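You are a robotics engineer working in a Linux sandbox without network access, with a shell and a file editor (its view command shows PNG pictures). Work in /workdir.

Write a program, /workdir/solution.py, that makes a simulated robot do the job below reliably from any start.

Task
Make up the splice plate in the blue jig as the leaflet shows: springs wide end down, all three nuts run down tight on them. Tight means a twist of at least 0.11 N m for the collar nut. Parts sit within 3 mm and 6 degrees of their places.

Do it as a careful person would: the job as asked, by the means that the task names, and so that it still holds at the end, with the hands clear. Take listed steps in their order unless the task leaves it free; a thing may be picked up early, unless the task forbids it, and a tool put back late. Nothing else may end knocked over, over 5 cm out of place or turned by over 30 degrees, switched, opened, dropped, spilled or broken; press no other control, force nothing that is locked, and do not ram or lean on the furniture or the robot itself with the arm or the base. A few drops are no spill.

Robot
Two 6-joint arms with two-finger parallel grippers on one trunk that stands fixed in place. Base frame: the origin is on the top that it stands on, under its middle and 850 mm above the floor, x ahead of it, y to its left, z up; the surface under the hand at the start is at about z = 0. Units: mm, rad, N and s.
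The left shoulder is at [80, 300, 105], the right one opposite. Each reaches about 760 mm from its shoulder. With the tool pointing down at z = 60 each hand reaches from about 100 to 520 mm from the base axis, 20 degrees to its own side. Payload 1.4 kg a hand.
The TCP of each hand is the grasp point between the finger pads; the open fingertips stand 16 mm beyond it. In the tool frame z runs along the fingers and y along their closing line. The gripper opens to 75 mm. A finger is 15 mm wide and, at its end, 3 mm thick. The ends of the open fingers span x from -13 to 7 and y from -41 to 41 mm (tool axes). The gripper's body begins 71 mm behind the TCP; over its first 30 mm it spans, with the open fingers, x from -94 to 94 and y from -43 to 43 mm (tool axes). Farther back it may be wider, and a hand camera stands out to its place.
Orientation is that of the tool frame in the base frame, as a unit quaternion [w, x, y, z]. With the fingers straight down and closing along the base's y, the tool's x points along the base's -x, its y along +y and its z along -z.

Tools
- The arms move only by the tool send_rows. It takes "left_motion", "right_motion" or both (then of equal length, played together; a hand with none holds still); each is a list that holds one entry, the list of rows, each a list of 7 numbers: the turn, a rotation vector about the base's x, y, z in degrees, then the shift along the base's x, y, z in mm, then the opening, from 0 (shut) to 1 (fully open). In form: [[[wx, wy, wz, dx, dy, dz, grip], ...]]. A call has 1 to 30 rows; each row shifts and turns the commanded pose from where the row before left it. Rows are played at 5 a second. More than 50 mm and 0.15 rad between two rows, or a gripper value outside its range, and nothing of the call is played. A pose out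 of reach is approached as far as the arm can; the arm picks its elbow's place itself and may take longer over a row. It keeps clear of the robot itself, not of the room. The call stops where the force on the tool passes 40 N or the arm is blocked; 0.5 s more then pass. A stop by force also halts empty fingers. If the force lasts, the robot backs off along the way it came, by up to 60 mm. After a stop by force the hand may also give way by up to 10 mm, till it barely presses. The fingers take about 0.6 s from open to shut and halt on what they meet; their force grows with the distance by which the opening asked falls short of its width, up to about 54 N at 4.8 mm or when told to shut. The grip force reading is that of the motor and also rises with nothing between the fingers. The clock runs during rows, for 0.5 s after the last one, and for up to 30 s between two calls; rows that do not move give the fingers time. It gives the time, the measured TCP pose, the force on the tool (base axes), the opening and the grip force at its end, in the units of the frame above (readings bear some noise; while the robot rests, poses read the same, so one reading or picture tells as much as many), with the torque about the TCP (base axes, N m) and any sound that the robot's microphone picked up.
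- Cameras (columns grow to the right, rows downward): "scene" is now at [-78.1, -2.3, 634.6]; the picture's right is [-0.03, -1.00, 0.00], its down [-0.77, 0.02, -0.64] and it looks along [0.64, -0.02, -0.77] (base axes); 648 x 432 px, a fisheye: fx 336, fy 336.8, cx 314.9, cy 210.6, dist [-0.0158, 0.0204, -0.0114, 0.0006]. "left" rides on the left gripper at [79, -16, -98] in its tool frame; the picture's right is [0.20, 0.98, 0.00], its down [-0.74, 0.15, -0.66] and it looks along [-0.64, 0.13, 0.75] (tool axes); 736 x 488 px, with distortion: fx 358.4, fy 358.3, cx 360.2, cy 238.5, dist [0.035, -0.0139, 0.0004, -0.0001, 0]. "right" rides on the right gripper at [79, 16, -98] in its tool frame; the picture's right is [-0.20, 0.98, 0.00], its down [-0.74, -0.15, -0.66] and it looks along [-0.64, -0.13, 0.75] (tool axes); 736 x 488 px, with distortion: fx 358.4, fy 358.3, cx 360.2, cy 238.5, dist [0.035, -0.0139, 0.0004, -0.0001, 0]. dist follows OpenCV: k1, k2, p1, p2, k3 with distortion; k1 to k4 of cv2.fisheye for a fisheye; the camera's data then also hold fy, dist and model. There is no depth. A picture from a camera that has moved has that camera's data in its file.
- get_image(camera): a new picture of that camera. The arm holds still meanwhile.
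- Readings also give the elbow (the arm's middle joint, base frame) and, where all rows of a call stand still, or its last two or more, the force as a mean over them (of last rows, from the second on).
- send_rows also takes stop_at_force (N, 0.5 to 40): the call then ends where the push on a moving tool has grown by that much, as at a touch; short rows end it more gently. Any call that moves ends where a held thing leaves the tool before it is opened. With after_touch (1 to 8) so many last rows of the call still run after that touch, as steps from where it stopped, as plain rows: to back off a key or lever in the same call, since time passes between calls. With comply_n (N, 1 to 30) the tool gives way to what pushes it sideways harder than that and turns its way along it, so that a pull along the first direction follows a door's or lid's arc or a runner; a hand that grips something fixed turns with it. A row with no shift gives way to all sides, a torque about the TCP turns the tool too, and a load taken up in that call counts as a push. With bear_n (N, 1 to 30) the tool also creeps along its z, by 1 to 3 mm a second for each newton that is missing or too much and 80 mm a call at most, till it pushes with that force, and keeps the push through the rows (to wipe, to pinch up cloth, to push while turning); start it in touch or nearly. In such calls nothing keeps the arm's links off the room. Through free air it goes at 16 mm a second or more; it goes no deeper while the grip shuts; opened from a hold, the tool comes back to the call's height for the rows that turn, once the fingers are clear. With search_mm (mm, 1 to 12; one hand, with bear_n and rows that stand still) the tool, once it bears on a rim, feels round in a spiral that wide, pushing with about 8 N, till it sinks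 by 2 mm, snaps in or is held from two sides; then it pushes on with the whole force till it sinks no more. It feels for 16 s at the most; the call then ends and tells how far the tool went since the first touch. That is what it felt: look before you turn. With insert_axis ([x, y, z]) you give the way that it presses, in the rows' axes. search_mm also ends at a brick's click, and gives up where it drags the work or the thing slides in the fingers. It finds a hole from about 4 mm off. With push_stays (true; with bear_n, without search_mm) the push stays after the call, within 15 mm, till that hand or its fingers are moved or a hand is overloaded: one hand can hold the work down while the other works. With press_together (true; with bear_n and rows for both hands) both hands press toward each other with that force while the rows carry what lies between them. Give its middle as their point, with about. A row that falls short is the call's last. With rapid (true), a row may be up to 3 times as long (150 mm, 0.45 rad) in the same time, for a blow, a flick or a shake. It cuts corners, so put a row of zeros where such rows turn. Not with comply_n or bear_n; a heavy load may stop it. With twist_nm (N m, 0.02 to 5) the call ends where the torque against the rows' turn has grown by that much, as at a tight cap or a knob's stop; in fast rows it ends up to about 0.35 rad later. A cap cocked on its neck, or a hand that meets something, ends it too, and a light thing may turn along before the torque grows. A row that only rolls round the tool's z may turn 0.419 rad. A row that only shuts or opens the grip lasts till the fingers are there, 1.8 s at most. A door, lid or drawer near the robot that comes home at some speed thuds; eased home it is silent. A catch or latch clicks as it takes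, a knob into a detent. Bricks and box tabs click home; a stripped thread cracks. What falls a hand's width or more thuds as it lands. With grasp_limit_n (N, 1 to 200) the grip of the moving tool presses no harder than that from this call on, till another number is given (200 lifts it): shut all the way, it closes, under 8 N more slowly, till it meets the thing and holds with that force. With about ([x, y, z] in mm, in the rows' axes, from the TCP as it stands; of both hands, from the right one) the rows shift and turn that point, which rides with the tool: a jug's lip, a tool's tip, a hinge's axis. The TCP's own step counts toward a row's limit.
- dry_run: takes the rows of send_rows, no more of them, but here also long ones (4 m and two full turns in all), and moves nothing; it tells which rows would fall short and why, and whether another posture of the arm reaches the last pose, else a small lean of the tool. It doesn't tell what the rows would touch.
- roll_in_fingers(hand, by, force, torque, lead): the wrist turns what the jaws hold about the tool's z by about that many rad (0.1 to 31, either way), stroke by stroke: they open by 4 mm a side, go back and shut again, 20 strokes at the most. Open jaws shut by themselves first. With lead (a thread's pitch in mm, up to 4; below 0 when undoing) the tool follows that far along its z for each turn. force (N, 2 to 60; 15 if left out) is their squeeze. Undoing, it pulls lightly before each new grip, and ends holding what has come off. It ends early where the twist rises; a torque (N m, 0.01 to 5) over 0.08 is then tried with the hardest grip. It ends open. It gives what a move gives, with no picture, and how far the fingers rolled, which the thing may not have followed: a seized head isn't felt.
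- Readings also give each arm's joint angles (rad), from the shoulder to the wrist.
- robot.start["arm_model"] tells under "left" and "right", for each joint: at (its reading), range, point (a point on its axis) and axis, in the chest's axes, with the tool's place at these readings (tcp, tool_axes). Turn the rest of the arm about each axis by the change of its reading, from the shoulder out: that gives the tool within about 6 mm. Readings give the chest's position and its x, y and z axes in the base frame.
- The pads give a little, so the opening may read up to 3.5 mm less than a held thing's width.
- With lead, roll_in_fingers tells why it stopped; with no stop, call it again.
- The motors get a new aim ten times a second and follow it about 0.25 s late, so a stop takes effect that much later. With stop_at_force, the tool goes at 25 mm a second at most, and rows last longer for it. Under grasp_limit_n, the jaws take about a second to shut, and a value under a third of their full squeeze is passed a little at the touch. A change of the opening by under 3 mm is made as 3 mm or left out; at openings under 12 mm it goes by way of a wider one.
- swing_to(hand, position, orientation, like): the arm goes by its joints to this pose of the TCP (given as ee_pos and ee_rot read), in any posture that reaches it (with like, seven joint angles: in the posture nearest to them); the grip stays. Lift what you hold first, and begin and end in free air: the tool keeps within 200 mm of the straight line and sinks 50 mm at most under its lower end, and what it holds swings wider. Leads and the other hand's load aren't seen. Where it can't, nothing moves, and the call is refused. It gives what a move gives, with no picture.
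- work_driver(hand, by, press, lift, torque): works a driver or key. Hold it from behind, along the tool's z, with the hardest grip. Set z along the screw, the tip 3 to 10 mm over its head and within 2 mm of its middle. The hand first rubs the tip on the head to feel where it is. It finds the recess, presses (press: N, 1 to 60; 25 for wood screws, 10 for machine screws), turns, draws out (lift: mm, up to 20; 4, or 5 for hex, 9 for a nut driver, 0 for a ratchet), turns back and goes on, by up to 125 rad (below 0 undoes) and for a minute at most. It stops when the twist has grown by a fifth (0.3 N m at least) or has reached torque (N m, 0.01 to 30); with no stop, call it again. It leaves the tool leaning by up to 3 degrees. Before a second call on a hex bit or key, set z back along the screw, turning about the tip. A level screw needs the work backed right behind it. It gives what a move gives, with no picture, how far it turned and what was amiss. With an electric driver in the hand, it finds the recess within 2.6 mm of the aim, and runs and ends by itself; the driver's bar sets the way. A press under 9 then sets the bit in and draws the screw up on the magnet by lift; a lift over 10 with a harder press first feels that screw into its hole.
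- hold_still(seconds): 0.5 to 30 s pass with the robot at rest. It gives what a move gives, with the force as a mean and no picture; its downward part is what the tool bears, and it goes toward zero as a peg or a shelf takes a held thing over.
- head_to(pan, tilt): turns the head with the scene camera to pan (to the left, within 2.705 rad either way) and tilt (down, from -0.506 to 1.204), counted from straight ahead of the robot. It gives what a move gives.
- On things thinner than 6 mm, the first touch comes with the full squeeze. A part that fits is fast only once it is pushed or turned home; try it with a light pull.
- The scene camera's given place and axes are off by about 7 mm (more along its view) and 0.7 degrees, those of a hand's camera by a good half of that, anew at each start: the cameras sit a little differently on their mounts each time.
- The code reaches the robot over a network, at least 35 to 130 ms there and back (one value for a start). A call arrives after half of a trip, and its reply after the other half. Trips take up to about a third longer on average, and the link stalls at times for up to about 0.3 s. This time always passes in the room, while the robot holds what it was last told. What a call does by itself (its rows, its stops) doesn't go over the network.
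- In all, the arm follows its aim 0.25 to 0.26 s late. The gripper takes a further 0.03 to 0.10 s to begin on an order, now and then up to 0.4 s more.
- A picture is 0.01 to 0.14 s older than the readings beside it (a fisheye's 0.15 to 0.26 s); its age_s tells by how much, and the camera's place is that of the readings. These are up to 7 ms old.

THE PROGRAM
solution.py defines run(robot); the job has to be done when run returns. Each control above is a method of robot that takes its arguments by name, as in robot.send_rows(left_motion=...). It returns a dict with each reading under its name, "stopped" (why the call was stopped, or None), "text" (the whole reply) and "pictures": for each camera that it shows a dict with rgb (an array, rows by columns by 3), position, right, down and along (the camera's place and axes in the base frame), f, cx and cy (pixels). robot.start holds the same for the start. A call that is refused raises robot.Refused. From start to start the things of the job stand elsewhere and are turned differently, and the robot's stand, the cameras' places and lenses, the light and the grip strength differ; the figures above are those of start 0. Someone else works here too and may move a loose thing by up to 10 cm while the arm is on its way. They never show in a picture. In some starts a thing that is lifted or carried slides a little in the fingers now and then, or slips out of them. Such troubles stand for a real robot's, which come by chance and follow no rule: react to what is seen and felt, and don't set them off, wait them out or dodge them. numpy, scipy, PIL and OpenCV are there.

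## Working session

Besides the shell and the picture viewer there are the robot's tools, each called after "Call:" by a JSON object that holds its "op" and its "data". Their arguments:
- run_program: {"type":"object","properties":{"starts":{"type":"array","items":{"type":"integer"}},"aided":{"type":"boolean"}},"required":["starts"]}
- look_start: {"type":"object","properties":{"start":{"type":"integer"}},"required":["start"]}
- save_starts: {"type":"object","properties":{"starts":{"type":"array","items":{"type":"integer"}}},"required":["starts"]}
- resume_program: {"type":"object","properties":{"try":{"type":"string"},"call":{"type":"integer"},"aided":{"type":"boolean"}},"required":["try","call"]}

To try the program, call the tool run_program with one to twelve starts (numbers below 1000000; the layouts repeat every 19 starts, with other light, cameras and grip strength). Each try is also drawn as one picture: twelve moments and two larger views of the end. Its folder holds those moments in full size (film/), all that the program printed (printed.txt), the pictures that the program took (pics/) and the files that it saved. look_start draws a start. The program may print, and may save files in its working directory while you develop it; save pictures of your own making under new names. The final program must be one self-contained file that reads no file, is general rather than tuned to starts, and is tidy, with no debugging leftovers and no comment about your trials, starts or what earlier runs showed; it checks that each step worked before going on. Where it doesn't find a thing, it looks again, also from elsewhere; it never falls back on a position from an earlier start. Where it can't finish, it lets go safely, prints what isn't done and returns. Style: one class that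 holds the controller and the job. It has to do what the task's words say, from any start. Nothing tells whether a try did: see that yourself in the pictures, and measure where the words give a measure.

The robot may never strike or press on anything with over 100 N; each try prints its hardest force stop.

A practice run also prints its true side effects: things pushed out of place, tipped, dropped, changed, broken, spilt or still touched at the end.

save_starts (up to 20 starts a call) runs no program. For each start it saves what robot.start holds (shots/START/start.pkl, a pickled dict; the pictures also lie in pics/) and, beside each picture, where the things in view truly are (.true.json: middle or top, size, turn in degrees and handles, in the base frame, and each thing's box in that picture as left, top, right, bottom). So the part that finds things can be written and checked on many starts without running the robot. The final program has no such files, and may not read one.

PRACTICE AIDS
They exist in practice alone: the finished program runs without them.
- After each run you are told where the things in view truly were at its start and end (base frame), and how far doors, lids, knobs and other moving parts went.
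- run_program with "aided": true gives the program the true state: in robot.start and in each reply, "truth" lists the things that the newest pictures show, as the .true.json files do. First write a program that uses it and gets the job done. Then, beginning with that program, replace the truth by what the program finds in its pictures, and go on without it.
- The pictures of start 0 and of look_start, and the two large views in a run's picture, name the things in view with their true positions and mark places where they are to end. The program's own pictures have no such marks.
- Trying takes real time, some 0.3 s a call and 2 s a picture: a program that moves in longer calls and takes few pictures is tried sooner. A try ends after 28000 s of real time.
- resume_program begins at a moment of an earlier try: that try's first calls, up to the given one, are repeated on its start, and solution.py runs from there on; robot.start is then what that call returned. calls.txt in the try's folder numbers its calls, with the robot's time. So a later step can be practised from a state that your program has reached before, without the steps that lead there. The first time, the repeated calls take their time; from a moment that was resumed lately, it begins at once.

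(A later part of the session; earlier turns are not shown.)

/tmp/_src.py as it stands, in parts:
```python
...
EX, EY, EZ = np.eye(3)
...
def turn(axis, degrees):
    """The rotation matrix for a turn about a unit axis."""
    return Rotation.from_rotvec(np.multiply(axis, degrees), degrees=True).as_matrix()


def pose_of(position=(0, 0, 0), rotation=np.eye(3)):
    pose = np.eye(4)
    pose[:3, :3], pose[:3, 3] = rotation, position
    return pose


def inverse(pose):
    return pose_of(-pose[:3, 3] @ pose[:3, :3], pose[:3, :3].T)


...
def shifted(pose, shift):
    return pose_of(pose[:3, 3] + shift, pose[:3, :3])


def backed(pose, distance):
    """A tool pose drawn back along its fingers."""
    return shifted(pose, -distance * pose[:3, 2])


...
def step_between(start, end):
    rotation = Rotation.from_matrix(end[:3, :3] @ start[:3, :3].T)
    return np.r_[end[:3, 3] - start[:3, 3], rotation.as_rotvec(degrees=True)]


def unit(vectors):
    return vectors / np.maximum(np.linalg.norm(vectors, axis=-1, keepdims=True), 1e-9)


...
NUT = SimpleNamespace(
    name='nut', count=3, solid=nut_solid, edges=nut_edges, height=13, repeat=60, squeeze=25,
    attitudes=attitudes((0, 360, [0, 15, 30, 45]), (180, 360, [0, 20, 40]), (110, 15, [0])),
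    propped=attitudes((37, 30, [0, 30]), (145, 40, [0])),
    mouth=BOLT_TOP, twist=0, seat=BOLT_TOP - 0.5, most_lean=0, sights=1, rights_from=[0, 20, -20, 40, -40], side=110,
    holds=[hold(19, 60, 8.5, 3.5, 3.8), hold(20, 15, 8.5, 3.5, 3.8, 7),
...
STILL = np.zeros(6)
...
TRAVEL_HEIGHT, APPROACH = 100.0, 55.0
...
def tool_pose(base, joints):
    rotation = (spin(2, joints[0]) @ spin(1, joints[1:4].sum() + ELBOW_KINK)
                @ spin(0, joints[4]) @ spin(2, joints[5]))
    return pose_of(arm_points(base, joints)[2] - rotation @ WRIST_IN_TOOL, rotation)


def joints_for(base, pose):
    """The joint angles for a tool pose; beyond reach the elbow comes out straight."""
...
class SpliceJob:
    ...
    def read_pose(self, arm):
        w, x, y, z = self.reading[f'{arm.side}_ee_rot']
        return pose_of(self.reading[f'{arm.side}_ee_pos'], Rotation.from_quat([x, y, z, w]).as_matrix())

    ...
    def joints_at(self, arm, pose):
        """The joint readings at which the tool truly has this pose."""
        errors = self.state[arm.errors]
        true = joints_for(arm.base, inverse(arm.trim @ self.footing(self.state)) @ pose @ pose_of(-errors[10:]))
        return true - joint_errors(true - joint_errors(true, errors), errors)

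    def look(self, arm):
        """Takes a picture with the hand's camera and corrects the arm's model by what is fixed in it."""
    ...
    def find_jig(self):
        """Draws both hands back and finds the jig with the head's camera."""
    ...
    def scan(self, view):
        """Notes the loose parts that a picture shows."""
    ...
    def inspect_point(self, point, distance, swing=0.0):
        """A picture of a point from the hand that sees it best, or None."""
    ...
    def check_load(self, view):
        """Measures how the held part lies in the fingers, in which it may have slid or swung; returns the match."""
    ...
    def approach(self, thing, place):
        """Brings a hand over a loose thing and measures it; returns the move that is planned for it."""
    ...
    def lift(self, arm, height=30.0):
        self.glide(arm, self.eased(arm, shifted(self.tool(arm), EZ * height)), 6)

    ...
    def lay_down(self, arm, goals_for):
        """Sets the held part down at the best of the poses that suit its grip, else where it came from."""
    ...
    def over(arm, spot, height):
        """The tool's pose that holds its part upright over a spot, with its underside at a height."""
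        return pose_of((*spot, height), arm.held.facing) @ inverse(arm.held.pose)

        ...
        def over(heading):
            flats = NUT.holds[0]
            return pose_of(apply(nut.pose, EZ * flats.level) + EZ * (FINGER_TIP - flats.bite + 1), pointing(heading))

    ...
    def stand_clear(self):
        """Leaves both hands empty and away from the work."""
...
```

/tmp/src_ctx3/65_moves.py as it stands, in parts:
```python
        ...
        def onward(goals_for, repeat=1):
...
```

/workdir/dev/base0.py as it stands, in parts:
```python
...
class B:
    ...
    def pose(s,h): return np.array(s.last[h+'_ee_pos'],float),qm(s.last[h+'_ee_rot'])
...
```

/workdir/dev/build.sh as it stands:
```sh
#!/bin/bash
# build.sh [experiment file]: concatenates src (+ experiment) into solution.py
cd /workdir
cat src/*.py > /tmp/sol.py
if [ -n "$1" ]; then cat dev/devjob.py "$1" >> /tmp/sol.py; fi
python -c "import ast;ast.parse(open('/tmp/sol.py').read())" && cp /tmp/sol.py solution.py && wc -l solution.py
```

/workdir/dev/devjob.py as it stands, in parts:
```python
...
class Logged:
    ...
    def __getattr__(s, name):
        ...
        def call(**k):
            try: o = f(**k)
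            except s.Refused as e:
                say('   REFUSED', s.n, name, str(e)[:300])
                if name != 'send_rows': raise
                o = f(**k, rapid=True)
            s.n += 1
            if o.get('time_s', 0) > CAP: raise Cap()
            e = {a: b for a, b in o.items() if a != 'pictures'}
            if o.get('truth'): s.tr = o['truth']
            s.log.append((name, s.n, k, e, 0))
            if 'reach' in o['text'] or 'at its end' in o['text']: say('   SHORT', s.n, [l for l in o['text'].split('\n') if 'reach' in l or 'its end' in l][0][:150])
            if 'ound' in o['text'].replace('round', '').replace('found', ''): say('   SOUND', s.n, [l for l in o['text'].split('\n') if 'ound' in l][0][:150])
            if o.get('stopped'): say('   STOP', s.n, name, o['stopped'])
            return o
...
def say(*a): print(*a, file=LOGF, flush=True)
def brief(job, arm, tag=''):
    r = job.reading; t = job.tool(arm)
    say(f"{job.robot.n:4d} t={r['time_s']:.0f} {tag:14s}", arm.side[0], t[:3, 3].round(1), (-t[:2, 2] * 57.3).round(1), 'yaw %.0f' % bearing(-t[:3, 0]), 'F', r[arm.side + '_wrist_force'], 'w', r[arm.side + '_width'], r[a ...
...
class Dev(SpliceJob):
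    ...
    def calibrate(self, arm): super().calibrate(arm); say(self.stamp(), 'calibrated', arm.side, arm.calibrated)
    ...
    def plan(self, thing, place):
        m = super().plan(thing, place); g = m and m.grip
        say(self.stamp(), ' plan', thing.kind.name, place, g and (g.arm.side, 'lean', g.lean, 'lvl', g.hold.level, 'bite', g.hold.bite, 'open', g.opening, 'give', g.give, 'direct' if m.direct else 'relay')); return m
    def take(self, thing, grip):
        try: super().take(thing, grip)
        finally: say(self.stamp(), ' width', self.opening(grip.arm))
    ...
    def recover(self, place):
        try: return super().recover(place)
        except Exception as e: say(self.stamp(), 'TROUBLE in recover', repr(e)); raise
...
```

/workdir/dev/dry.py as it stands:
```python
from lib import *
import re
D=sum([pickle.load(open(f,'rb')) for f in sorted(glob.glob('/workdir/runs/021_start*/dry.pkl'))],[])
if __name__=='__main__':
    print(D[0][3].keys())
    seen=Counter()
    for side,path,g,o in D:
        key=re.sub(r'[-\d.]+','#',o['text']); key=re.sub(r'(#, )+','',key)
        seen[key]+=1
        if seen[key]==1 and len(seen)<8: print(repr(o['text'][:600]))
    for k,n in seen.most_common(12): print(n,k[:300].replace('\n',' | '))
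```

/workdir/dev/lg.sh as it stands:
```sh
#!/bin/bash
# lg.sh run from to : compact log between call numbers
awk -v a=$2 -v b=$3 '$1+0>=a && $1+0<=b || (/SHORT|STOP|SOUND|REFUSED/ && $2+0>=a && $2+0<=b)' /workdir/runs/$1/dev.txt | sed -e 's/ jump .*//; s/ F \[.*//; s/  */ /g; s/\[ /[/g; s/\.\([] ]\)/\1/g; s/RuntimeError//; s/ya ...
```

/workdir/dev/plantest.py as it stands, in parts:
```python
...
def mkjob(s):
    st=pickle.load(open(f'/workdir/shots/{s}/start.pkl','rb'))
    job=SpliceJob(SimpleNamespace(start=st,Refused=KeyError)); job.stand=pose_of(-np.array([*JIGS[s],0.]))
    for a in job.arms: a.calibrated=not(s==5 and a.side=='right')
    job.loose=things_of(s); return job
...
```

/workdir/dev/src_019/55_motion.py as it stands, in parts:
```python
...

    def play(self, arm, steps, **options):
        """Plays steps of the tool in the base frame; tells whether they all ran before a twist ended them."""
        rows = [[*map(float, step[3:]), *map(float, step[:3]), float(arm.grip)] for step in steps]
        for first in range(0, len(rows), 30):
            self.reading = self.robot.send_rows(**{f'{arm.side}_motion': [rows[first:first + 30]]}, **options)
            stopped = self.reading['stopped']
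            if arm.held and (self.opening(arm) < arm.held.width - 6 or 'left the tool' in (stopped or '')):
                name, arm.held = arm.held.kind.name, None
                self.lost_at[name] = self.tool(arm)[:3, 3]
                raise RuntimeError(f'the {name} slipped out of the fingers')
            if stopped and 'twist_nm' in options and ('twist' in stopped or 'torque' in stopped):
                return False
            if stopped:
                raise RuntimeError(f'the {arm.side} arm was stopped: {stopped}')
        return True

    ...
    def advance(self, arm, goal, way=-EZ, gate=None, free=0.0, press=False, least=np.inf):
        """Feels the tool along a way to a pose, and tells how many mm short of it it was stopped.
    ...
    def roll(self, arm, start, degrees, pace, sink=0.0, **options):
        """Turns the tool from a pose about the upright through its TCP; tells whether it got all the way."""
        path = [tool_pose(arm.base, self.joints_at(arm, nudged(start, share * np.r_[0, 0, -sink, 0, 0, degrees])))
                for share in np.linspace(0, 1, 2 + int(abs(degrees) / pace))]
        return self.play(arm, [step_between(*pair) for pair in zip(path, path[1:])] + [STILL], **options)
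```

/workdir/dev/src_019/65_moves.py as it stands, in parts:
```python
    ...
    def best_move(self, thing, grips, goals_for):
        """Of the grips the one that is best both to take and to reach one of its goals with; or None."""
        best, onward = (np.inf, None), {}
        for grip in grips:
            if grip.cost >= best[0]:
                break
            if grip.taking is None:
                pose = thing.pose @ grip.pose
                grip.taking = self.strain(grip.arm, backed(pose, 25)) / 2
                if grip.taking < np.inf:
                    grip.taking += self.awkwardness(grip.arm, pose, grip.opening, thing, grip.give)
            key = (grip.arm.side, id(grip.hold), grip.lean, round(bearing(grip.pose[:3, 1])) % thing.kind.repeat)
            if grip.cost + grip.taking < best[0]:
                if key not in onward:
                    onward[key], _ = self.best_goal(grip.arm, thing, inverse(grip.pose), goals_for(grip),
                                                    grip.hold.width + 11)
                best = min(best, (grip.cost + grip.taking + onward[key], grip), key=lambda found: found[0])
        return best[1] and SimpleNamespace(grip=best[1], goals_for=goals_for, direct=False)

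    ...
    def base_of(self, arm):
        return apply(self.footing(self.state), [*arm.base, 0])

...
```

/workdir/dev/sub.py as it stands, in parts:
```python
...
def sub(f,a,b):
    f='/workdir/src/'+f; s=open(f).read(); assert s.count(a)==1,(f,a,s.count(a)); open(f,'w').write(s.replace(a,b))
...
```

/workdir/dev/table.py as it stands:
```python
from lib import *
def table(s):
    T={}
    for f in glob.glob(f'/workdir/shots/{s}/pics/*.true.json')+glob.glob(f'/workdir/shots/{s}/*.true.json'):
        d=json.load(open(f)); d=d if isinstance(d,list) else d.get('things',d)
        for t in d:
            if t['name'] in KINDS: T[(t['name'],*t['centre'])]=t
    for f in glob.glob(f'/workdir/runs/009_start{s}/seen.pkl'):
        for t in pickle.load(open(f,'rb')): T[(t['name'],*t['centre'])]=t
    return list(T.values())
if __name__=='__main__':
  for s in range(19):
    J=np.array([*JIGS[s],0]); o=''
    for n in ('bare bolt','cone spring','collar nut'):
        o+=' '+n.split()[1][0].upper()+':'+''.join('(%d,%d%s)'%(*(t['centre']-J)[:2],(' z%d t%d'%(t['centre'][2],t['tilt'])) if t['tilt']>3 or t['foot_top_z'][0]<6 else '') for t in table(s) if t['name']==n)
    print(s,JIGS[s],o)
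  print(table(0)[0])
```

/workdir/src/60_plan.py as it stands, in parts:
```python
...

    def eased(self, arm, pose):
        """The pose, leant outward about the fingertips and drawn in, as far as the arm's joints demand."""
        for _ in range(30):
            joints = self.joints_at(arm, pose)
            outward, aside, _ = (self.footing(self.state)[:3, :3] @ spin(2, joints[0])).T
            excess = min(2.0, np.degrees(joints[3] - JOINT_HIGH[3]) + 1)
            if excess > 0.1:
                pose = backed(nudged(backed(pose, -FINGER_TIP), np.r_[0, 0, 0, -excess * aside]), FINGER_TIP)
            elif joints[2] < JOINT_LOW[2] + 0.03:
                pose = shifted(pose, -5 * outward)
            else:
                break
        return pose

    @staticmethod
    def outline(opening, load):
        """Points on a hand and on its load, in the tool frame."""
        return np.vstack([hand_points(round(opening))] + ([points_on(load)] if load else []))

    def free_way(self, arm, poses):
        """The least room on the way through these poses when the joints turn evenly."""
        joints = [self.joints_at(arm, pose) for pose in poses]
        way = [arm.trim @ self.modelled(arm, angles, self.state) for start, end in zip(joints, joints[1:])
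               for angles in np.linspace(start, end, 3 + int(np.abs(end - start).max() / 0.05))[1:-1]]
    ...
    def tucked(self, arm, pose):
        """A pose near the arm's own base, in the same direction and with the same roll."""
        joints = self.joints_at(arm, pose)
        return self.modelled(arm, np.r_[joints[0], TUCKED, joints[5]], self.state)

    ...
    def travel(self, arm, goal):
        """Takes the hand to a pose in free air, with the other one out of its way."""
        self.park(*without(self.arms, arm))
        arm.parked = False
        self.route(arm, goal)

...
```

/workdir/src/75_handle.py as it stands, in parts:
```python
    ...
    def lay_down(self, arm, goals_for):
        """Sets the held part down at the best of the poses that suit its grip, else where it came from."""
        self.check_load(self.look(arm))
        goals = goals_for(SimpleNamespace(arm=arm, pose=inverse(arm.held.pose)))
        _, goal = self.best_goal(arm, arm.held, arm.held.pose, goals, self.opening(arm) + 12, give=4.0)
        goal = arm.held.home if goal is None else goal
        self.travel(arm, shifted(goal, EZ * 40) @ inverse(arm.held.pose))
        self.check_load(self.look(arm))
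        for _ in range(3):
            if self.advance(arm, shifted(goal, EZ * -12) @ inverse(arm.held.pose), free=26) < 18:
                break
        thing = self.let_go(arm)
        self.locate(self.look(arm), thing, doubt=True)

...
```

```bash
cd /workdir; dev/lg.sh 020_start146 110 175; echo ......; dev/lg.sh 020_start148 845 870; cat dev/dry4.py | head -60; cat dev/plantest.py; cat dev/ck.py
```

```text
 114 t210 adv 13 short 8.5 miss [0.4 -2.6 9.4]
 117 t215 let go bolt [166.9 463 2.8] lean 90.9 yaw -174 | true [165 466 6] tilt 90 yaw 5
 118 t215 locate 1.00 bolt [166.2 465.5 2.8] lean 93.2 yaw -174 | true [165 466 6] tilt 90 yaw 5
 118 t215 ATTEMPT bolt 100.0 cpu 67
 118 t215 plan bolt 100.0 (left, lean, 60, lvl, 27, bite, 8, open, 30.5, give, 2.0, relay)
 120 t219 locate 1.00 bolt [165.6 465.2 2.5] lean 95.1 yaw -173 | true [165 466 6] tilt 90 yaw 5
 122 t221 locate 1.00 bolt [166.2 464.6 2.1] lean 100.1 yaw -175 | true [165 466 6] tilt 90 yaw 5
 131 t229 adv 9 short 3.3 miss [1.8 2.1 4.2]
 132 t230 width 10.7
 134 t232 load 0.47 d [-2 0 5 18 2 8] bolt [171.9 466.4 18.9] lean 100.5 yaw -171 | true [170 469 28] tilt 89 yaw 8
 136 t234 load 0.69 d [3 -1 -6 19 1 7] bolt [168 465.2 50 ] lean 90.5 yaw -174 | true [167 466 52] tilt 79 yaw 6
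 REFUSED 136 send_rows row 1 steps farther than a row can; nothing moved
 SHORT 137 left hand out of reach, approached as far as the arm can: row 1 (row 1: joint 4 at its end (1 is at the shoulder); short by 19.0 mm and 0.332 rad)
 138 t236 adv 2 short 64.4 miss [-8.5 -2.7 66.6]
 REFUSED 138 send_rows row 1 steps farther than a row can; nothing moved
 SHORT 139 left hand out of reach, approached as far as the arm can: row 1 (row 1: joint 4 at its end (1 is at the shoulder); short by 18.0 mm and 0.349 rad)
 SHORT 140 left hand out of reach, approached as far as the arm can: row 1 (row 1: joint 4 at its end (1 is at the shoulder); short by 5.0 mm and 0.0 rad)
 140 t238 adv 2 short 67.1 miss [-9.6 -3.9 68.2]
 REFUSED 140 send_rows row 1 steps farther than a row can; nothing moved
 SHORT 141 left hand out of reach, approached as far as the arm can: row 1 (row 1: joint 4 at its end (1 is at the shoulder); short by 18.0 mm and 0.332 rad)
 142 t239 adv 2 short 69.1 miss [-11.9 -6.5 74.3]
 SHORT 144 left hand out of reach, approached as far as the arm can: row 1 (row 1: joint 4 at its end (1 is at the shoulder); short by 9.0 mm and 0.017 rad)
 145 t243 let go bolt [162.2 460.7 59.6] lean 90.0 yaw -174 | true [161 459 6] tilt 90 yaw 2
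 146 t243 locate 0.59 bolt [161.3 458.9 6.2] lean 90.8 yaw -178 | true [161 459 6] tilt 90 yaw 2
 146 t243 ATTEMPT bolt 100.0 cpu 71
 146 t243 plan bolt 100.0 (left, lean, 60, lvl, 27, bite, 8, open, 30.5, give, 0.0, relay)
 148 t247 locate 0.60 bolt [161.8 458.3 5.2] lean 94.6 yaw -178 | true [161 459 6] tilt 90 yaw 2
 SHORT 149 left hand out of reach, approached as far as the arm can: row 3 (row 3: joint 4 at its end (1 is at the shoulder); short by 4.0 mm and 0.052 rad)
 150 t250 locate 0.60 bolt [162 458 4.3] lean 97.1 yaw -178 | true [161 459 6] tilt 90 yaw 2
 160 t258 adv 10 short 0.2 miss [-0.2 -0.9 0.9]
 161 t260 width 10.7
 163 t262 load 0.53 d [2 -0 -3 -18 2 -9] bolt [167.1 461.5 30.8] lean 98.3 yaw 179 | true [165 462 29] tilt 89 yaw 2
 165 t264 load 0.49 d [0 -0 -0 0 0 -0] bolt [157.7 456.3 44.7] lean 97.7 yaw -178 | true [157 456 42] tilt 88 yaw 4
 175 t272 adv 10 short 19.5 miss [0.4 -2.7 20.7]
......
 STOP 847 send_rows stopped in row 11 (left hand): the torque grew by the amount asked; the commanded pose is now the measured one
 847 t1433 roll -60 False tool [-0 -0.7 94.1] w 17.4
 850 t1437 FITTED nut 0.0 [(plate, [-1, 1, 40], 0, 90), (washer, [-1, -2, 44], 0, -44), (spring, [-2, -1, 57], 0, -20), (bolt, [0, 0, 52], 0, -92), (nut, [0, 0, 74], 0, -
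 854 t1446 seat 0.69 spring [-1.1 -99.2 57 ] lean 0.1 yaw 46 | true [-1 -99 57] tilt 0 yaw 53
 856 t1451 seat 0.67 spring [-1.2 -99.6 57 ] lean 0.2 yaw 91 | true [-1 -99 57] tilt 0 yaw 53
 858 t1454 seat 0.74 spring [-0.9 -99.7 57 ] lean 0.1 yaw 135 | true [-1 -99 57] tilt 0 yaw 53
 858 t1454 merged 0.74 spring [-1 -99.4 57 ] lean 0.1 yaw 135 | true [-1 -99 57] tilt 0 yaw 53
 858 t1454 ATTEMPT nut -100.0 cpu 237
 858 t1454 plan nut -100.0 (right, lean, 0, lvl, 8.5, bite, 3.5, open, 38, give, 0.0, direct)
 SHORT 859 right hand out of reach, approached as far as the arm can: row 14 (row 14: the arm would meet the robots body; short by 11.0 mm and 0.017 rad)
 860 t1458 locate 0.69 nut [-96.5 -417.7 18.5] lean 0.1 yaw 30 | true [-94 -418 19] tilt 0 yaw 150
 SHORT 861 right hand out of reach, approached as far as the arm can: row 5 (row 5: the arm would meet the robots body; short by 5.0 mm and 0.0 rad)
 862 t1460 locate 0.69 nut [-97.1 -417.6 18.5] lean 0.3 yaw 31 | true [-94 -418 19] tilt 0 yaw 150
 SHORT 863 right hand out of reach, approached as far as the arm can: row 1 (row 1: the arm would meet the robots body; short by 8.0 mm and 0.0 rad)
 864 t1462 adv 2 short 31.5 miss [4.7 0 34.9]
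 864 t1462 width 37.9
 864 t1462 TROUBLE (the fingers met something on their way to the nut) [attempt, bring, take, take, close_on]
 867 t1466 ATTEMPT nut -100.0 cpu 238
 869 t1470 locate 0.70 nut [-98.1 -417.7 18.5] lean 0.2 yaw 90 | true [-94 -418 19] tilt 0 yaw 150
 869 t1470 plan nut -100.0 (right, lean, 0, lvl, 8.5, bite, 3.5, open, 38, give, 0.0, direct)
 SHORT 870 right hand out of reach, approached as far as the arm can: row 2 (row 2: the arm would meet the robots body; short by 5.0 mm and 0.087 rad)
from dry import *
rows=[]
for side,path,g,o in D:
    m=re.search(r'\(row (\d+): ',o['text']); k=int(m.group(1)) if m else 31
    for i in range(max(8,min(k,30)-3),31):
        if i>k: break
        q=path[i]; P=tool_pose(np.zeros(2),np.r_[0,q[1:]]); tip=apply(P,(0,0,14))
        if np.hypot(*tip[:2])<118 and tip[2]<34 and (i==min(k-1,30)): rows.append((round(np.degrees(q[5])),round(np.degrees(q[1]+q[2]+q[3]+ELBOW_KINK))-180,round(np.degrees(q[4])),round(np.hypot(*tip[:2])),round(tip[2]),round(np.degrees(q[3])),'end' if k==31 else 'edge'))
print('roll, inward lean, wristyaw, r, z, pitch'); 
for r in sorted(rows): print(r)
from lib import *
from table import table
import time
def things_of(s):
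    J=np.array([*JIGS[s],0]); out=[]
    for t in table(s):
        k=KINDS[t['name']]; c=np.array(t['centre'])-J
        Rm=turn(EZ,t['yaw'])
        if t['tilt']>3: Rm=(turn(EX,t['tilt'])@Rm) if t['tilt']<60 else Rm@turn(EX,t['tilt'])
        out.append(SimpleNamespace(kind=k,pose=pose_of(c-Rm[:,2]*k.height/2,Rm),match=1,failures=0))
    return out
def mkjob(s):
    st=pickle.load(open(f'/workdir/shots/{s}/start.pkl','rb'))
    job=SpliceJob(SimpleNamespace(start=st,Refused=KeyError)); job.stand=pose_of(-np.array([*JIGS[s],0.]))
    for a in job.arms: a.calibrated=not(s==5 and a.side=='right')
    job.loose=things_of(s); return job
if __name__=='__main__':
  for s in map(int,sys.argv[1:]):
    job=mkjob(s); o=''; t0=time.time()
    for kind in (BOLT,PLATE,WASHER,SPRING,NUT):
        T=sorted([t for t in job.loose if t.kind is kind],key=lambda t:-t.pose[1,3]); o+=' | '+kind.name[0].upper()
        for t,place in zip(T,[0] if kind is PLATE else POCKETS):
            o+=' '
            for i in range(5):
                m=job.plan(t,place)
                if m is None: o+='NONE(%d,%d)'%tuple(t.pose[:2,3]); break
                g=m.grip; o+='%s%d'%(g.arm.side[0],g.lean)
                if m.direct:
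                    job.loose=without(job.loose,t); t.pose=pose_of((0,place,kind.seat),turn(EZ,90)); job.fitted.append(t); o+=('[%d %d]'%job.stroke_limits(g.arm,place) if kind is NUT else ''); break
                c,goal=job.best_goal(g.arm,t,inverse(g.pose),m.goals_for(g),g.hold.width+11); o+='>(%d,%d t%d)'%(*goal[:2,3],lean_of(goal)+.5)
                if lean_of(goal)<60: goal=pose_of((*goal[:2,3],12),turn(EZ,17))
                t.pose=goal
    print(s,o,'%.0fs'%(time.time()-t0),flush=True)
from lib import *
class Un(pickle.Unpickler):
    def persistent_load(s,n): return BYNAME[n]
def load(run,tag):
    job=SpliceJob.__new__(SpliceJob); job.__dict__.update(Un(open(f'/workdir/runs/{run}/ck_{tag}.pkl','rb')).load()); return job
```

```bash
cd /workdir; grep -h "plan nut -100" runs/020_start148/dev.txt | cut -c1-120 | uniq -c -f3 | head; grep -h "let go washer\|merged.*washer" runs/020_start*/dev.txt | sed -e 's/  */ /g; s/ lean.*|/ |/; s/ tilt.*//' | awk '{$1="";$2="";print}' | head -120 | cut -c1-70 | paste - - - | column -t -s$'\t' | head -45
```

```text
      2  858 t1454  plan nut -100.0 ('right', 'lean', 0, 'lvl', 8.5, 'bite', 3.5, 'open', 38, 'give', 0.0, 'direct')
      1  881 t1488  plan nut -100.0 ('right', 'lean', 145, 'lvl', 0.5, 'bite', 3.5, 'open', 45, 'give', 4.5, 'relay')
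      4  883 t1492  plan nut -100.0 ('right', 'lean', 0, 'lvl', 8.5, 'bite', 3.5, 'open', 38, 'give', 0.0, 'direct')
      1 1191 t2170  plan nut -100.0 None
     13 1228 t2254  plan nut -100.0 ('right', 'lean', 0, 'lvl', 8.5, 'bite', 3.5, 'open', 38, 'give', 0.0, 'direct')bash: column: command not found
```

```bash
cd /workdir; python - <<'E'
import glob,re,ast,numpy as np,collections
S=collections.defaultdict(list)
for f in sorted(glob.glob('runs/01[678]_start*/dev.txt')+glob.glob('runs/020_start*/dev.txt')):
    L=[l for l in open(f) if l.startswith('END')]
    if not L: continue
    T=ast.literal_eval(L[0][L[0].index('['):])
    for n,c,t,y in T:
        p=round(c[1]/100)*100
        if abs(c[0])<8 and abs(c[1]-p)<8 and abs(p)<=100 and c[2]>30: S[n].append((c[0],c[1]-p))
for n,v in S.items():
    print(n,len(v),sorted(collections.Counter(np.round(np.hypot(*np.array(v).T),1).tolist()).items()), np.mean(v,0).round(2))
print(sorted(collections.Counter(S['washer']).items()))
E
grep -n "washer" runs/020_start153/dev.txt | grep " 100\| 10[0-2]\| 9[89]" | cut -c1-200 | head -30
```

```text
plate 47 [(0.0, 9), (1.0, 26), (1.4, 6), (2.0, 2), (2.2, 4)] [-0.04 -0.43]
bolt 119 [(0.0, 61), (1.0, 57), (1.4, 1)] [-0.02 -0.48]
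washer 139 [(0.0, 13), (1.0, 56), (1.4, 32), (2.0, 14), (2.2, 22), (3.0, 2)] [-0.13 -0.37]
spring 128 [(0.0, 19), (1.0, 56), (1.4, 36), (2.0, 6), (2.2, 10), (3.0, 1)] [-0.07 -0.34]
nut 135 [(0.0, 68), (1.0, 65), (1.4, 1), (2.2, 1)] [-0.02 -0.5 ]
[((-3, 0), 2), ((-2, -1), 1), ((-2, 0), 5), ((-2, 1), 4), ((-1, -2), 6), ((-1, -1), 15), ((-1, 0), 18), ((-1, 1), 4), ((0, -2), 3), ((0, -1), 22), ((0, 0), 13), ((0, 1), 4), ((0, 2), 1), ((1, -2), 5), ((1, -1), 7), ((1, 0), 12), ((1, 1), 6), ((1, 2), 1), ((2, -1), 3), ((2, 0), 5), ((2, 1), 2)]
145: 361 t484 ATTEMPT washer 100.0 cpu 78
146: 361 t484  plan washer 100.0 ('left', 'lean', -10, 'lvl', 1.5, 'bite', 4, 'open', 55, 'give', 0.0, 'direct')
151: 375 t509  load 0.66 d [-0.  0. -1. -0. -0. -0.] washer [  5.9 101.2 111.3] lean 0.6 yaw 149 | true [  4. 102. 115.] tilt 2 yaw 65.0 jump [ 1.4 -0.9  0.1]
154: 382 t514  load 0.60 d [-0. -0.  0. -0. -0. -0.] washer [ -0.2 100.1  86.3] lean 0.2 yaw 150 | true [ -2. 101.  90.] tilt 1 yaw 66.0 jump [-0.1 -0.   0.2]
157: 396 t526  load 0.54 d [-0.  0. -0. -0. -1. -0.] washer [  0.3 100.   53.9] lean 0.8 yaw 150 | true [ -2. 101.  57.] tilt 1 yaw 66.0 jump [ 0.2  0.6 -0.5]
159: 405 t536  let go washer [ -0.2 100.4  51.8] lean 0.2 yaw 150 | true [ -2. 101.  45.] tilt 0 yaw 66.0
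160: 406 t536  seat 0.64 washer [ -2.  100.7  44.5] lean 0.1 yaw 90 | true [ -2. 101.  45.] tilt 0 yaw 66.0
161: 408 t540  seat 0.70 washer [ -1.6 100.5  44.5] lean 0.1 yaw 90 | true [ -2. 101.  45.] tilt 0 yaw 66.0
162: 408 t540  merged 0.70 washer [ -1.7 100.7  44.5] lean 0.1 yaw 90 | true [ -2. 101.  45.] tilt 0 yaw 66.0
163: 408 t540 FITTED washer 100.0 [('bolt', [0, 100, 52], 0, 91), ('washer', [-2, 101, 45], 0, 66)]
209: 511 t673  seat 0.71 washer [ -1.8 100.7  44.5] lean 0.1 yaw 90 | true [ -2. 101.  44.] tilt 0 yaw 66.0
210: 513 t678  seat 0.54 washer [ -1.7 101.2  44.5] lean 0.1 yaw 90 | true [ -2. 101.  44.] tilt 0 yaw 66.0
211: 513 t678  merged 0.71 washer [ -1.9 101.1  44.5] lean 0.1 yaw 90 | true [ -2. 101.  44.] tilt 0 yaw 66.0
238: 583 t760 FITTED spring 100.0 [('bolt', [0, 100, 52], 0, 91), ('washer', [-2, 101, 44], 0, 65), ('spring', [1, 99, 57], 0, 53)]
390: 942 t1289 FITTED nut 100.0 [('bolt', [0, 100, 52], 0, 88), ('washer', [-3, 100, 44], 0, 65), ('spring', [0, 98, 57], 0, 52), ('nut', [0, 100, 74], 0, -88)]
478:END 1188 t1702 cpu 138 [('plate', [0, 0, 40], 0, 90), ('washer', [-3, 100, 44], 0, 65), ('bolt', [0, 0, 52], 0, 88), ('washer', [-1, 1, 44], 0, -135), ('spring', [-1, 1, 57], 0, -110), ('bolt', [0
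```

```bash
cd /workdir/dev; python - <<'E'
from sub import *
sub('55_motion.py','''    def play(self, arm, steps, **options):
        """Plays steps of the tool in the base frame; tells whether they all ran before a twist ended them."""
        rows = [[*map(float, step[3:]), *map(float, step[:3]), float(arm.grip)] for step in steps]
''','''    @staticmethod
    def rows_for(arm, steps):
        return [[*map(float, step[3:]), *map(float, step[:3]), float(arm.grip)] for step in steps]

    def play(self, arm, steps, most_turn=8.5, **options):
        """Plays steps of the tool in the base frame; tells whether they all ran before a twist ended them."""
        counts = [1 + int(max(np.linalg.norm(step[:3]) / 48, np.linalg.norm(step[3:]) / most_turn)) for step in steps]
        rows = self.rows_for(arm, [step / count for step, count in zip(steps, counts) for _ in range(count)])
''')
sub('55_motion.py',"zip(path, path[1:])] + [STILL], **options)","zip(path, path[1:])] + [STILL], 20, **options)")
sub('75_handle.py','''        self.travel(arm, shifted(goal, EZ * 40) @ inverse(arm.held.pose))
        self.check_load(self.look(arm))
        for _ in range(3):
            if self.advance(arm, shifted(goal, EZ * -12) @ inverse(arm.held.pose), free=26) < 18:
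''','''        self.travel(arm, shifted(self.eased(arm, goal @ inverse(arm.held.pose)), EZ * 40))
        self.check_load(self.look(arm))
        for _ in range(3):
            if self.advance(arm, shifted(self.eased(arm, goal @ inverse(arm.held.pose)), EZ * -12), free=26) < 18:
''')
sub('60_plan.py','''    def eased(self, arm, pose):''','''    def meets_body(self, arm, pose):
        """Whether the robot would refuse to bring a hand down to a pose, as being too near to the arm's own base."""
        inward = (self.base_of(arm) - pose[:3, 3]) * [1, 1, 0]
        if np.linalg.norm(inward) > 190:
            return False
        way = [self.tucked(arm, pose), self.eased(arm, backed(pose, APPROACH)), pose, shifted(pose, 4 * unit(inward))]
        joints = [joints_for(arm.base, self.read_pose(arm))] + [self.joints_at(arm, goal) for goal in way]
        path = [tool_pose(arm.base, angles) for start, end, count in zip(joints, joints[1:], (12, 8, 6, 2))
                for angles in np.linspace(start, end, count)]
        rows = self.rows_for(arm, [step_between(*pair) for pair in zip(path, path[1:])])
        return "robot's body" in self.robot.dry_run(**{f'{arm.side}_motion': [rows]})['text']

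    def eased(self, arm, pose):''')
sub('65_moves.py','''                best = min(best, (grip.cost + grip.taking + onward[key], grip), key=lambda found: found[0])
''','''                cost = grip.cost + grip.taking + onward[key]
                if cost < best[0] and self.meets_body(grip.arm, thing.pose @ grip.pose):
                    grip.taking = np.inf
                elif cost < best[0]:
                    best = (cost, grip)
''')
E
grep -n "self.play(" ../src/*.py | grep -v "arm, \[" ; cat dry.py | head -20; grep -n "" ../runs/020_start148/dev.txt | sed -n 335,340p | cut -c1-150; grep CHECK ../runs/020_start148/dev.txt | tail -3
```

```text
../src/55_motion.py:58:        self.play(arm, steps + [STILL])
from lib import *
import re
D=sum([pickle.load(open(f,'rb')) for f in sorted(glob.glob('/workdir/runs/021_start*/dry.pkl'))],[])
if __name__=='__main__':
    print(D[0][3].keys())
    seen=Counter()
    for side,path,g,o in D:
        key=re.sub(r'[-\d.]+','#',o['text']); key=re.sub(r'(#, )+','',key)
        seen[key]+=1
        if seen[key]==1 and len(seen)<8: print(repr(o['text'][:600]))
    for k,n in seen.most_common(12): print(n,k[:300].replace('\n',' | '))
335: 854 t1446  seat 0.69 spring [ -1.1 -99.2  57. ] lean 0.1 yaw 46 | true [ -1. -99.  57.] tilt 0 yaw 53.0
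336: 856 t1451  seat 0.67 spring [ -1.2 -99.6  57. ] lean 0.2 yaw 91 | true [ -1. -99.  57.] tilt 0 yaw 53.0
337: 858 t1454  seat 0.74 spring [ -0.9 -99.7  57. ] lean 0.1 yaw 135 | true [ -1. -99.  57.] tilt 0 yaw 53.0
338: 858 t1454  merged 0.74 spring [ -1.  -99.4  57. ] lean 0.1 yaw 135 | true [ -1. -99.  57.] tilt 0 yaw 53.0
339: 858 t1454 ATTEMPT nut -100.0 cpu 237
340: 858 t1454  plan nut -100.0 ('right', 'lean', 0, 'lvl', 8.5, 'bite', 3.5, 'open', 38, 'give', 0.0, 'direct')
CHECKPOINT nut100 603
CHECKPOINT nut0 709
CHECKPOINT nut-100 851
```

```bash
cd /workdir; python - <<'E'
import re
s=open('dev/devjob.py').read()
s=s.replace("""                say('   REFUSED', s.n, name, str(e)[:300])
                if name != 'send_rows': raise
                o = f(**k, rapid=True)
""","""                say('   REFUSED', s.n, name, str(e)[:300]); raise
""")
s=s.replace("""            if 'reach' in o['text'] or 'at its end' in o['text']: say""","""            if name == 'dry_run': say('   DRY', s.n, o['text'][:130]); return o
            if 'reach' in o['text'] or 'at its end' in o['text']: say""")
open('dev/devjob.py','w').write(s)
E
cat > dev/e11.py <<'E'
def main(R, job):
    job.find_jig()
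    for arm in job.arms: job.calibrate(arm)
    spot = np.array([-94, -418, 20.]); arm = job.arms[1]
    job.scan(job.inspect_point(spot, 270))
    thing = min([t for t in job.loose if t.kind is NUT], key=lambda t: np.linalg.norm(t.pose[:3, 3] - spot))
    for i in range(4):
        try:
            thing.failures += 1
            move = job.approach(thing, -100.); job.take(thing, move.grip); job.lift(move.grip.arm); brief(job, move.grip.arm, 'lifted')
            if move.direct:
                job.travel(arm, job.over(arm, (-30, -250), 60)); job.check_load(job.look(arm)); job.recover(-100.)
            else: job.lay_down(arm, move.goals_for)
            print('OK', i, move.direct); break
        except RuntimeError as e: say('TROUBLE', e); print(e); job.recover(-100.)
    job.stand_clear()
E
dev/build.sh dev/e11.py; python dev/names.py; cd dev; OMP_NUM_THREADS=1 python - <<'E'
from plantest import *
job=mkjob(15); n=[0]
def dry(**k):
    n[0]+=1; rows=list(k.values())[0][0]; print(len(rows), np.abs(np.array(rows)).sum(0).round()); return {'text':"robot's body" if n[0]<4 else 'ok'}
job.robot.dry_run=dry
t=min([t for t in job.loose if t.kind is NUT],key=lambda t:t.pose[1,3]); print(t.pose[:3,3])
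m=job.plan(t,-100.); print(m.direct,m.grip.lean,np.degrees(job.joints_at(m.grip.arm,t.pose@m.grip.pose)).round())
E
```

```text
2331 solution.py
undefined set()
unused {'_eye', '__init__', '_', '_view'}
self.? set()
attrs never read {None}
long []
[ 161.  -369.    12.5]
True 0 [-3. 25. 81. 61. -0. -1.]
```

```bash
cd /workdir/dev; OMP_NUM_THREADS=1 python - <<'E'
from plantest import *
job=mkjob(15); n=[0]
def dry(**k):
    n[0]+=1; rows=list(k.values())[0][0]; print(len(rows), np.abs(np.array(rows)).sum(0).round()); return {'text':"robot's body" if n[0]<4 else 'ok'}
job.robot.dry_run=dry
t=SimpleNamespace(kind=NUT,pose=pose_of((-94,-418,12),turn(EZ,30)),match=1,failures=0); job.loose.append(t)
m=job.plan(t,-100.); print(m.direct,m.grip.lean,np.degrees(job.joints_at(m.grip.arm,t.pose@m.grip.pose)).round())
E
```

```text
27 [ 24.  41.  29. 269. 167. 300.  27.]
27 [ 24.  41.  29. 269. 167. 300.  27.]
27 [ 24.  41.  29. 269. 167. 300.  27.]
27 [ 18.  47.  30. 266. 128. 298.  27.]
False -5 [-17. -29. 134.  65.   4. -47.]
```

Call:
{"op": "run_program", "data": {"starts": [167,186,205], "aided": true}}

```text
start 167: the program ran to its end; ended at 150 s after 92 calls; force stops 0; side effects: none; picture: runs/022_start167/film.png
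truly, at the start (base frame, mm): splice plate middle [230.0, 343.0, 27.0], turned -90.0 degrees; bare bolt middle [166.0, 218.0, 38.0], turned 67.0 degrees; dished washer middle [230.0, -205.0, 23.0], turned -90.0 degrees; cone spring middle [300.0, -205.0, 23.0], turned -90.0 degrees; bare bolt middle [423.0, 410.0, 38.0], turned -96.0 degrees; dished washer middle [230.0, -270.0, 23.0], turned -90.0 degrees; cone spring middle [291.0, -297.0, 23.0], turned -117.0 degrees; bare bolt middle [441.0, 324.0, 38.0], turned -5.0 degrees; dished washer middle [230.0, -335.0, 23.0], turned -90.0 degrees; cone spring middle [439.0, -334.0, 23.0], turned 84.0 degrees; collar nut middle [179.0, -116.0, 19.0], turned 59.0 degrees; collar nut middle [391.0, -319.0, 19.0], turned -122.0 degrees; slotted rail middle [600.0, -141.0, 50.0], turned -90.0 degrees; leaflet middle [423.0, 50.0, 145.0], turned -90.0 degrees; green kit board middle [325.0, 50.0, 12.0], turned -90.0 degrees; bolt jig middle [230.0, 50.0, 24.0], turned -90.0 degrees
truly, at the end (base frame, mm): splice plate middle [230.0, 343.0, 27.0], turned -90.0 degrees; bare bolt middle [166.0, 218.0, 38.0], turned 67.0 degrees; dished washer middle [230.0, -205.0, 23.0], turned -90.0 degrees; cone spring middle [300.0, -205.0, 23.0], turned -90.0 degrees; bare bolt middle [423.0, 410.0, 38.0], turned -96.0 degrees; dished washer middle [230.0, -270.0, 23.0], turned -90.0 degrees; cone spring middle [291.0, -297.0, 23.0], turned -117.0 degrees; bare bolt middle [441.0, 324.0, 38.0], turned -5.0 degrees; dished washer middle [230.0, -335.0, 23.0], turned -90.0 degrees; cone spring middle [439.0, -334.0, 23.0], turned 84.0 degrees; collar nut middle [179.0, -116.0, 19.0], turned 59.0 degrees; collar nut middle [213.0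, -130.0, 19.0], turned -91.0 degrees; collar nut middle [391.0, -319.0, 19.0], turned -122.0 degrees; ring spanner middle [196.0, -603.0, 4.0], turned -78.0 degrees; marker pen middle [280.0, -590.0, 9.0], turned -65.0 degrees; hammer bolt middle [193.0, 668.0, 23.0], turned 92.0 degrees
truly, parts that move: flange nut turns from 0 (shut) to 3703 (open) degrees: -0 at the start, -0 to -0 on the way, -0 at the end; flange nut turns from 0 (shut) to 3703 (open) degrees: -0 at the start, -0 to -0 on the way, -0 at the end; sprung washer slides from 0 (shut) to 18 (open) mm: -0 at the start, -0 to -0 on the way, -0 at the end; flange nut turns from 0 (shut) to 3703 (open) degrees: 0 at the start, 0 to 0 on the way, -0 at the end
OK 0 False

start 186: the program ran to its end; ended at 205 s after 68 calls; force stops 0; side effects: none; picture: runs/022_start186/film.png
truly, at the start (base frame, mm): splice plate middle [230.0, 343.0, 27.0], turned -90.0 degrees; bare bolt middle [166.0, 218.0, 38.0], turned 67.0 degrees; dished washer middle [230.0, -205.0, 23.0], turned -90.0 degrees; cone spring middle [300.0, -205.0, 23.0], turned -90.0 degrees; dished washer middle [230.0, -270.0, 23.0], turned -90.0 degrees; cone spring middle [291.0, -297.0, 23.0], turned -117.0 degrees; bare bolt middle [441.0, 324.0, 38.0], turned -5.0 degrees; dished washer middle [230.0, -335.0, 23.0], turned -90.0 degrees; cone spring middle [439.0, -334.0, 23.0], turned 84.0 degrees; collar nut middle [179.0, -116.0, 19.0], turned 59.0 degrees; collar nut middle [391.0, -319.0, 19.0], turned -122.0 degrees; slotted rail middle [600.0, -141.0, 50.0], turned -90.0 degrees; leaflet middle [423.0, 50.0, 145.0], turned -90.0 degrees; green kit board middle [325.0, 50.0, 12.0], turned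 -90.0 degrees; bolt jig middle [230.0, 50.0, 24.0], turned -90.0 degrees; sprung washer middle [597.0, 302.0, 111.0], slid to 8.0 (shut 0.0, open 18.0)
truly, at the end (base frame, mm): splice plate middle [230.0, 343.0, 27.0], turned -90.0 degrees; bare bolt middle [166.0, 218.0, 38.0], turned 67.0 degrees; dished washer middle [230.0, -205.0, 23.0], turned -90.0 degrees; cone spring middle [300.0, -205.0, 23.0], turned -90.0 degrees; bare bolt middle [423.0, 410.0, 38.0], turned -96.0 degrees; dished washer middle [230.0, -270.0, 23.0], turned -90.0 degrees; cone spring middle [291.0, -297.0, 23.0], turned -117.0 degrees; bare bolt middle [441.0, 324.0, 38.0], turned -5.0 degrees; dished washer middle [230.0, -335.0, 23.0], turned -90.0 degrees; cone spring middle [439.0, -334.0, 23.0], turned 84.0 degrees; collar nut middle [179.0, -116.0, 19.0], turned 59.0 degrees; collar nut middle [156.0, -282.0, 19.0], turned 151.0 degrees; collar nut middle [391.0, -319.0, 19.0], turned -122.0 degrees; ring spanner middle [196.0, -603.0, 4.0], turned -78.0 degrees; marker pen middle [280.0, -590.0, 9.0], turned -65.0 degrees; short bracket middle [420.0, -630.0, 6.0], turned -20.0 degrees
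truly, parts that move: sprung washer slides from 0 (shut) to 18 (open) mm: 8 at the start, -0 to 8 on the way, -0 at the end; flange nut turns from 0 (shut) to 3703 (open) degrees: -0 at the start, -0 to -0 on the way, -0 at the end; flange nut turns from 0 (shut) to 3703 (open) degrees: -0 at the start, -0 to -0 on the way, -0 at the end; deep socket turns from 0 (shut) to 360 (open) degrees: -0 at the start, -0 to -0 on the way, -0 at the end; flange nut turns from 0 (shut) to 3703 (open) degrees: 0 at the start, 0 to 0 on the way, 0 at the end
the nut is no longer where it was seen
the nut is no longer where it was seen
the nut is no longer where it was seen
the nut is no longer where it was seen

start 205: the program ran to its end; ended at 47 s after 23 calls; force stops 0; side effects: none; picture: runs/022_start205/film.png
truly, at the start (base frame, mm): splice plate middle [230.0, 343.0, 27.0], turned -90.0 degrees; bare bolt middle [166.0, 218.0, 38.0], turned 67.0 degrees; dished washer middle [230.0, -205.0, 23.0], turned -90.0 degrees; cone spring middle [300.0, -205.0, 23.0], turned -90.0 degrees; bare bolt middle [423.0, 410.0, 38.0], turned -96.0 degrees; dished washer middle [230.0, -270.0, 23.0], turned -90.0 degrees; cone spring middle [291.0, -297.0, 23.0], turned -117.0 degrees; bare bolt middle [441.0, 324.0, 38.0], turned -5.0 degrees; dished washer middle [230.0, -335.0, 23.0], turned -90.0 degrees; cone spring middle [439.0, -334.0, 23.0], turned 84.0 degrees; collar nut middle [179.0, -116.0, 19.0], turned 59.0 degrees; collar nut middle [391.0, -319.0, 19.0], turned -122.0 degrees; slotted rail middle [600.0, -141.0, 50.0], turned -90.0 degrees; leaflet middle [423.0, 50.0, 145.0], turned -90.0 degrees; green kit board middle [325.0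, 50.0, 12.0], turned -90.0 degrees; bolt jig middle [230.0, 50.0, 24.0], turned -90.0 degrees
truly, at the end (base frame, mm): splice plate middle [230.0, 343.0, 27.0], turned -90.0 degrees; bare bolt middle [166.0, 218.0, 38.0], turned 67.0 degrees; dished washer middle [230.0, -205.0, 23.0], turned -90.0 degrees; cone spring middle [300.0, -205.0, 23.0], turned -90.0 degrees; bare bolt middle [423.0, 410.0, 38.0], turned -96.0 degrees; dished washer middle [230.0, -270.0, 23.0], turned -90.0 degrees; cone spring middle [291.0, -297.0, 23.0], turned -117.0 degrees; bare bolt middle [441.0, 324.0, 38.0], turned -5.0 degrees; dished washer middle [230.0, -335.0, 23.0], turned -90.0 degrees; collar nut middle [179.0, -116.0, 19.0], turned 59.0 degrees; collar nut middle [391.0, -319.0, 19.0], turned -122.0 degrees; bolt jig middle [230.0, 50.0, 24.0], turned -90.0 degrees; green kit board middle [325.0, 50.0, 12.0], turned -90.0 degrees; leaflet middle [423.0, 50.0, 145.0], turned -90.0 degrees; deep socket middle [361.0, 789.0, 195.0], turned to -0.0 degrees (shut 0.0, open 360.0); slotted rail middle [595.0, 442.0, 50.0], turned -89.0 degrees
truly, parts that move: flange nut turns from 0 (shut) to 3703 (open) degrees: -0 at the start, -0 to -0 on the way, -0 at the end; flange nut turns from 0 (shut) to 3703 (open) degrees: -0 at the start, -0 to -0 on the way, -0 at the end; sprung washer slides from 0 (shut) to 18 (open) mm: -0 at the start, -0 to -0 on the way, -0 at the end; flange nut turns from 0 (shut) to 3703 (open) degrees: 0 at the start, 0 to 0 on the way, 0 at the end; deep socket turns from 0 (shut) to 360 (open) degrees: -0 at the start, -0 to -0 on the way, -0 at the end
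EXC AttributeError("'NoneType' object has no attribute 'log'")
```

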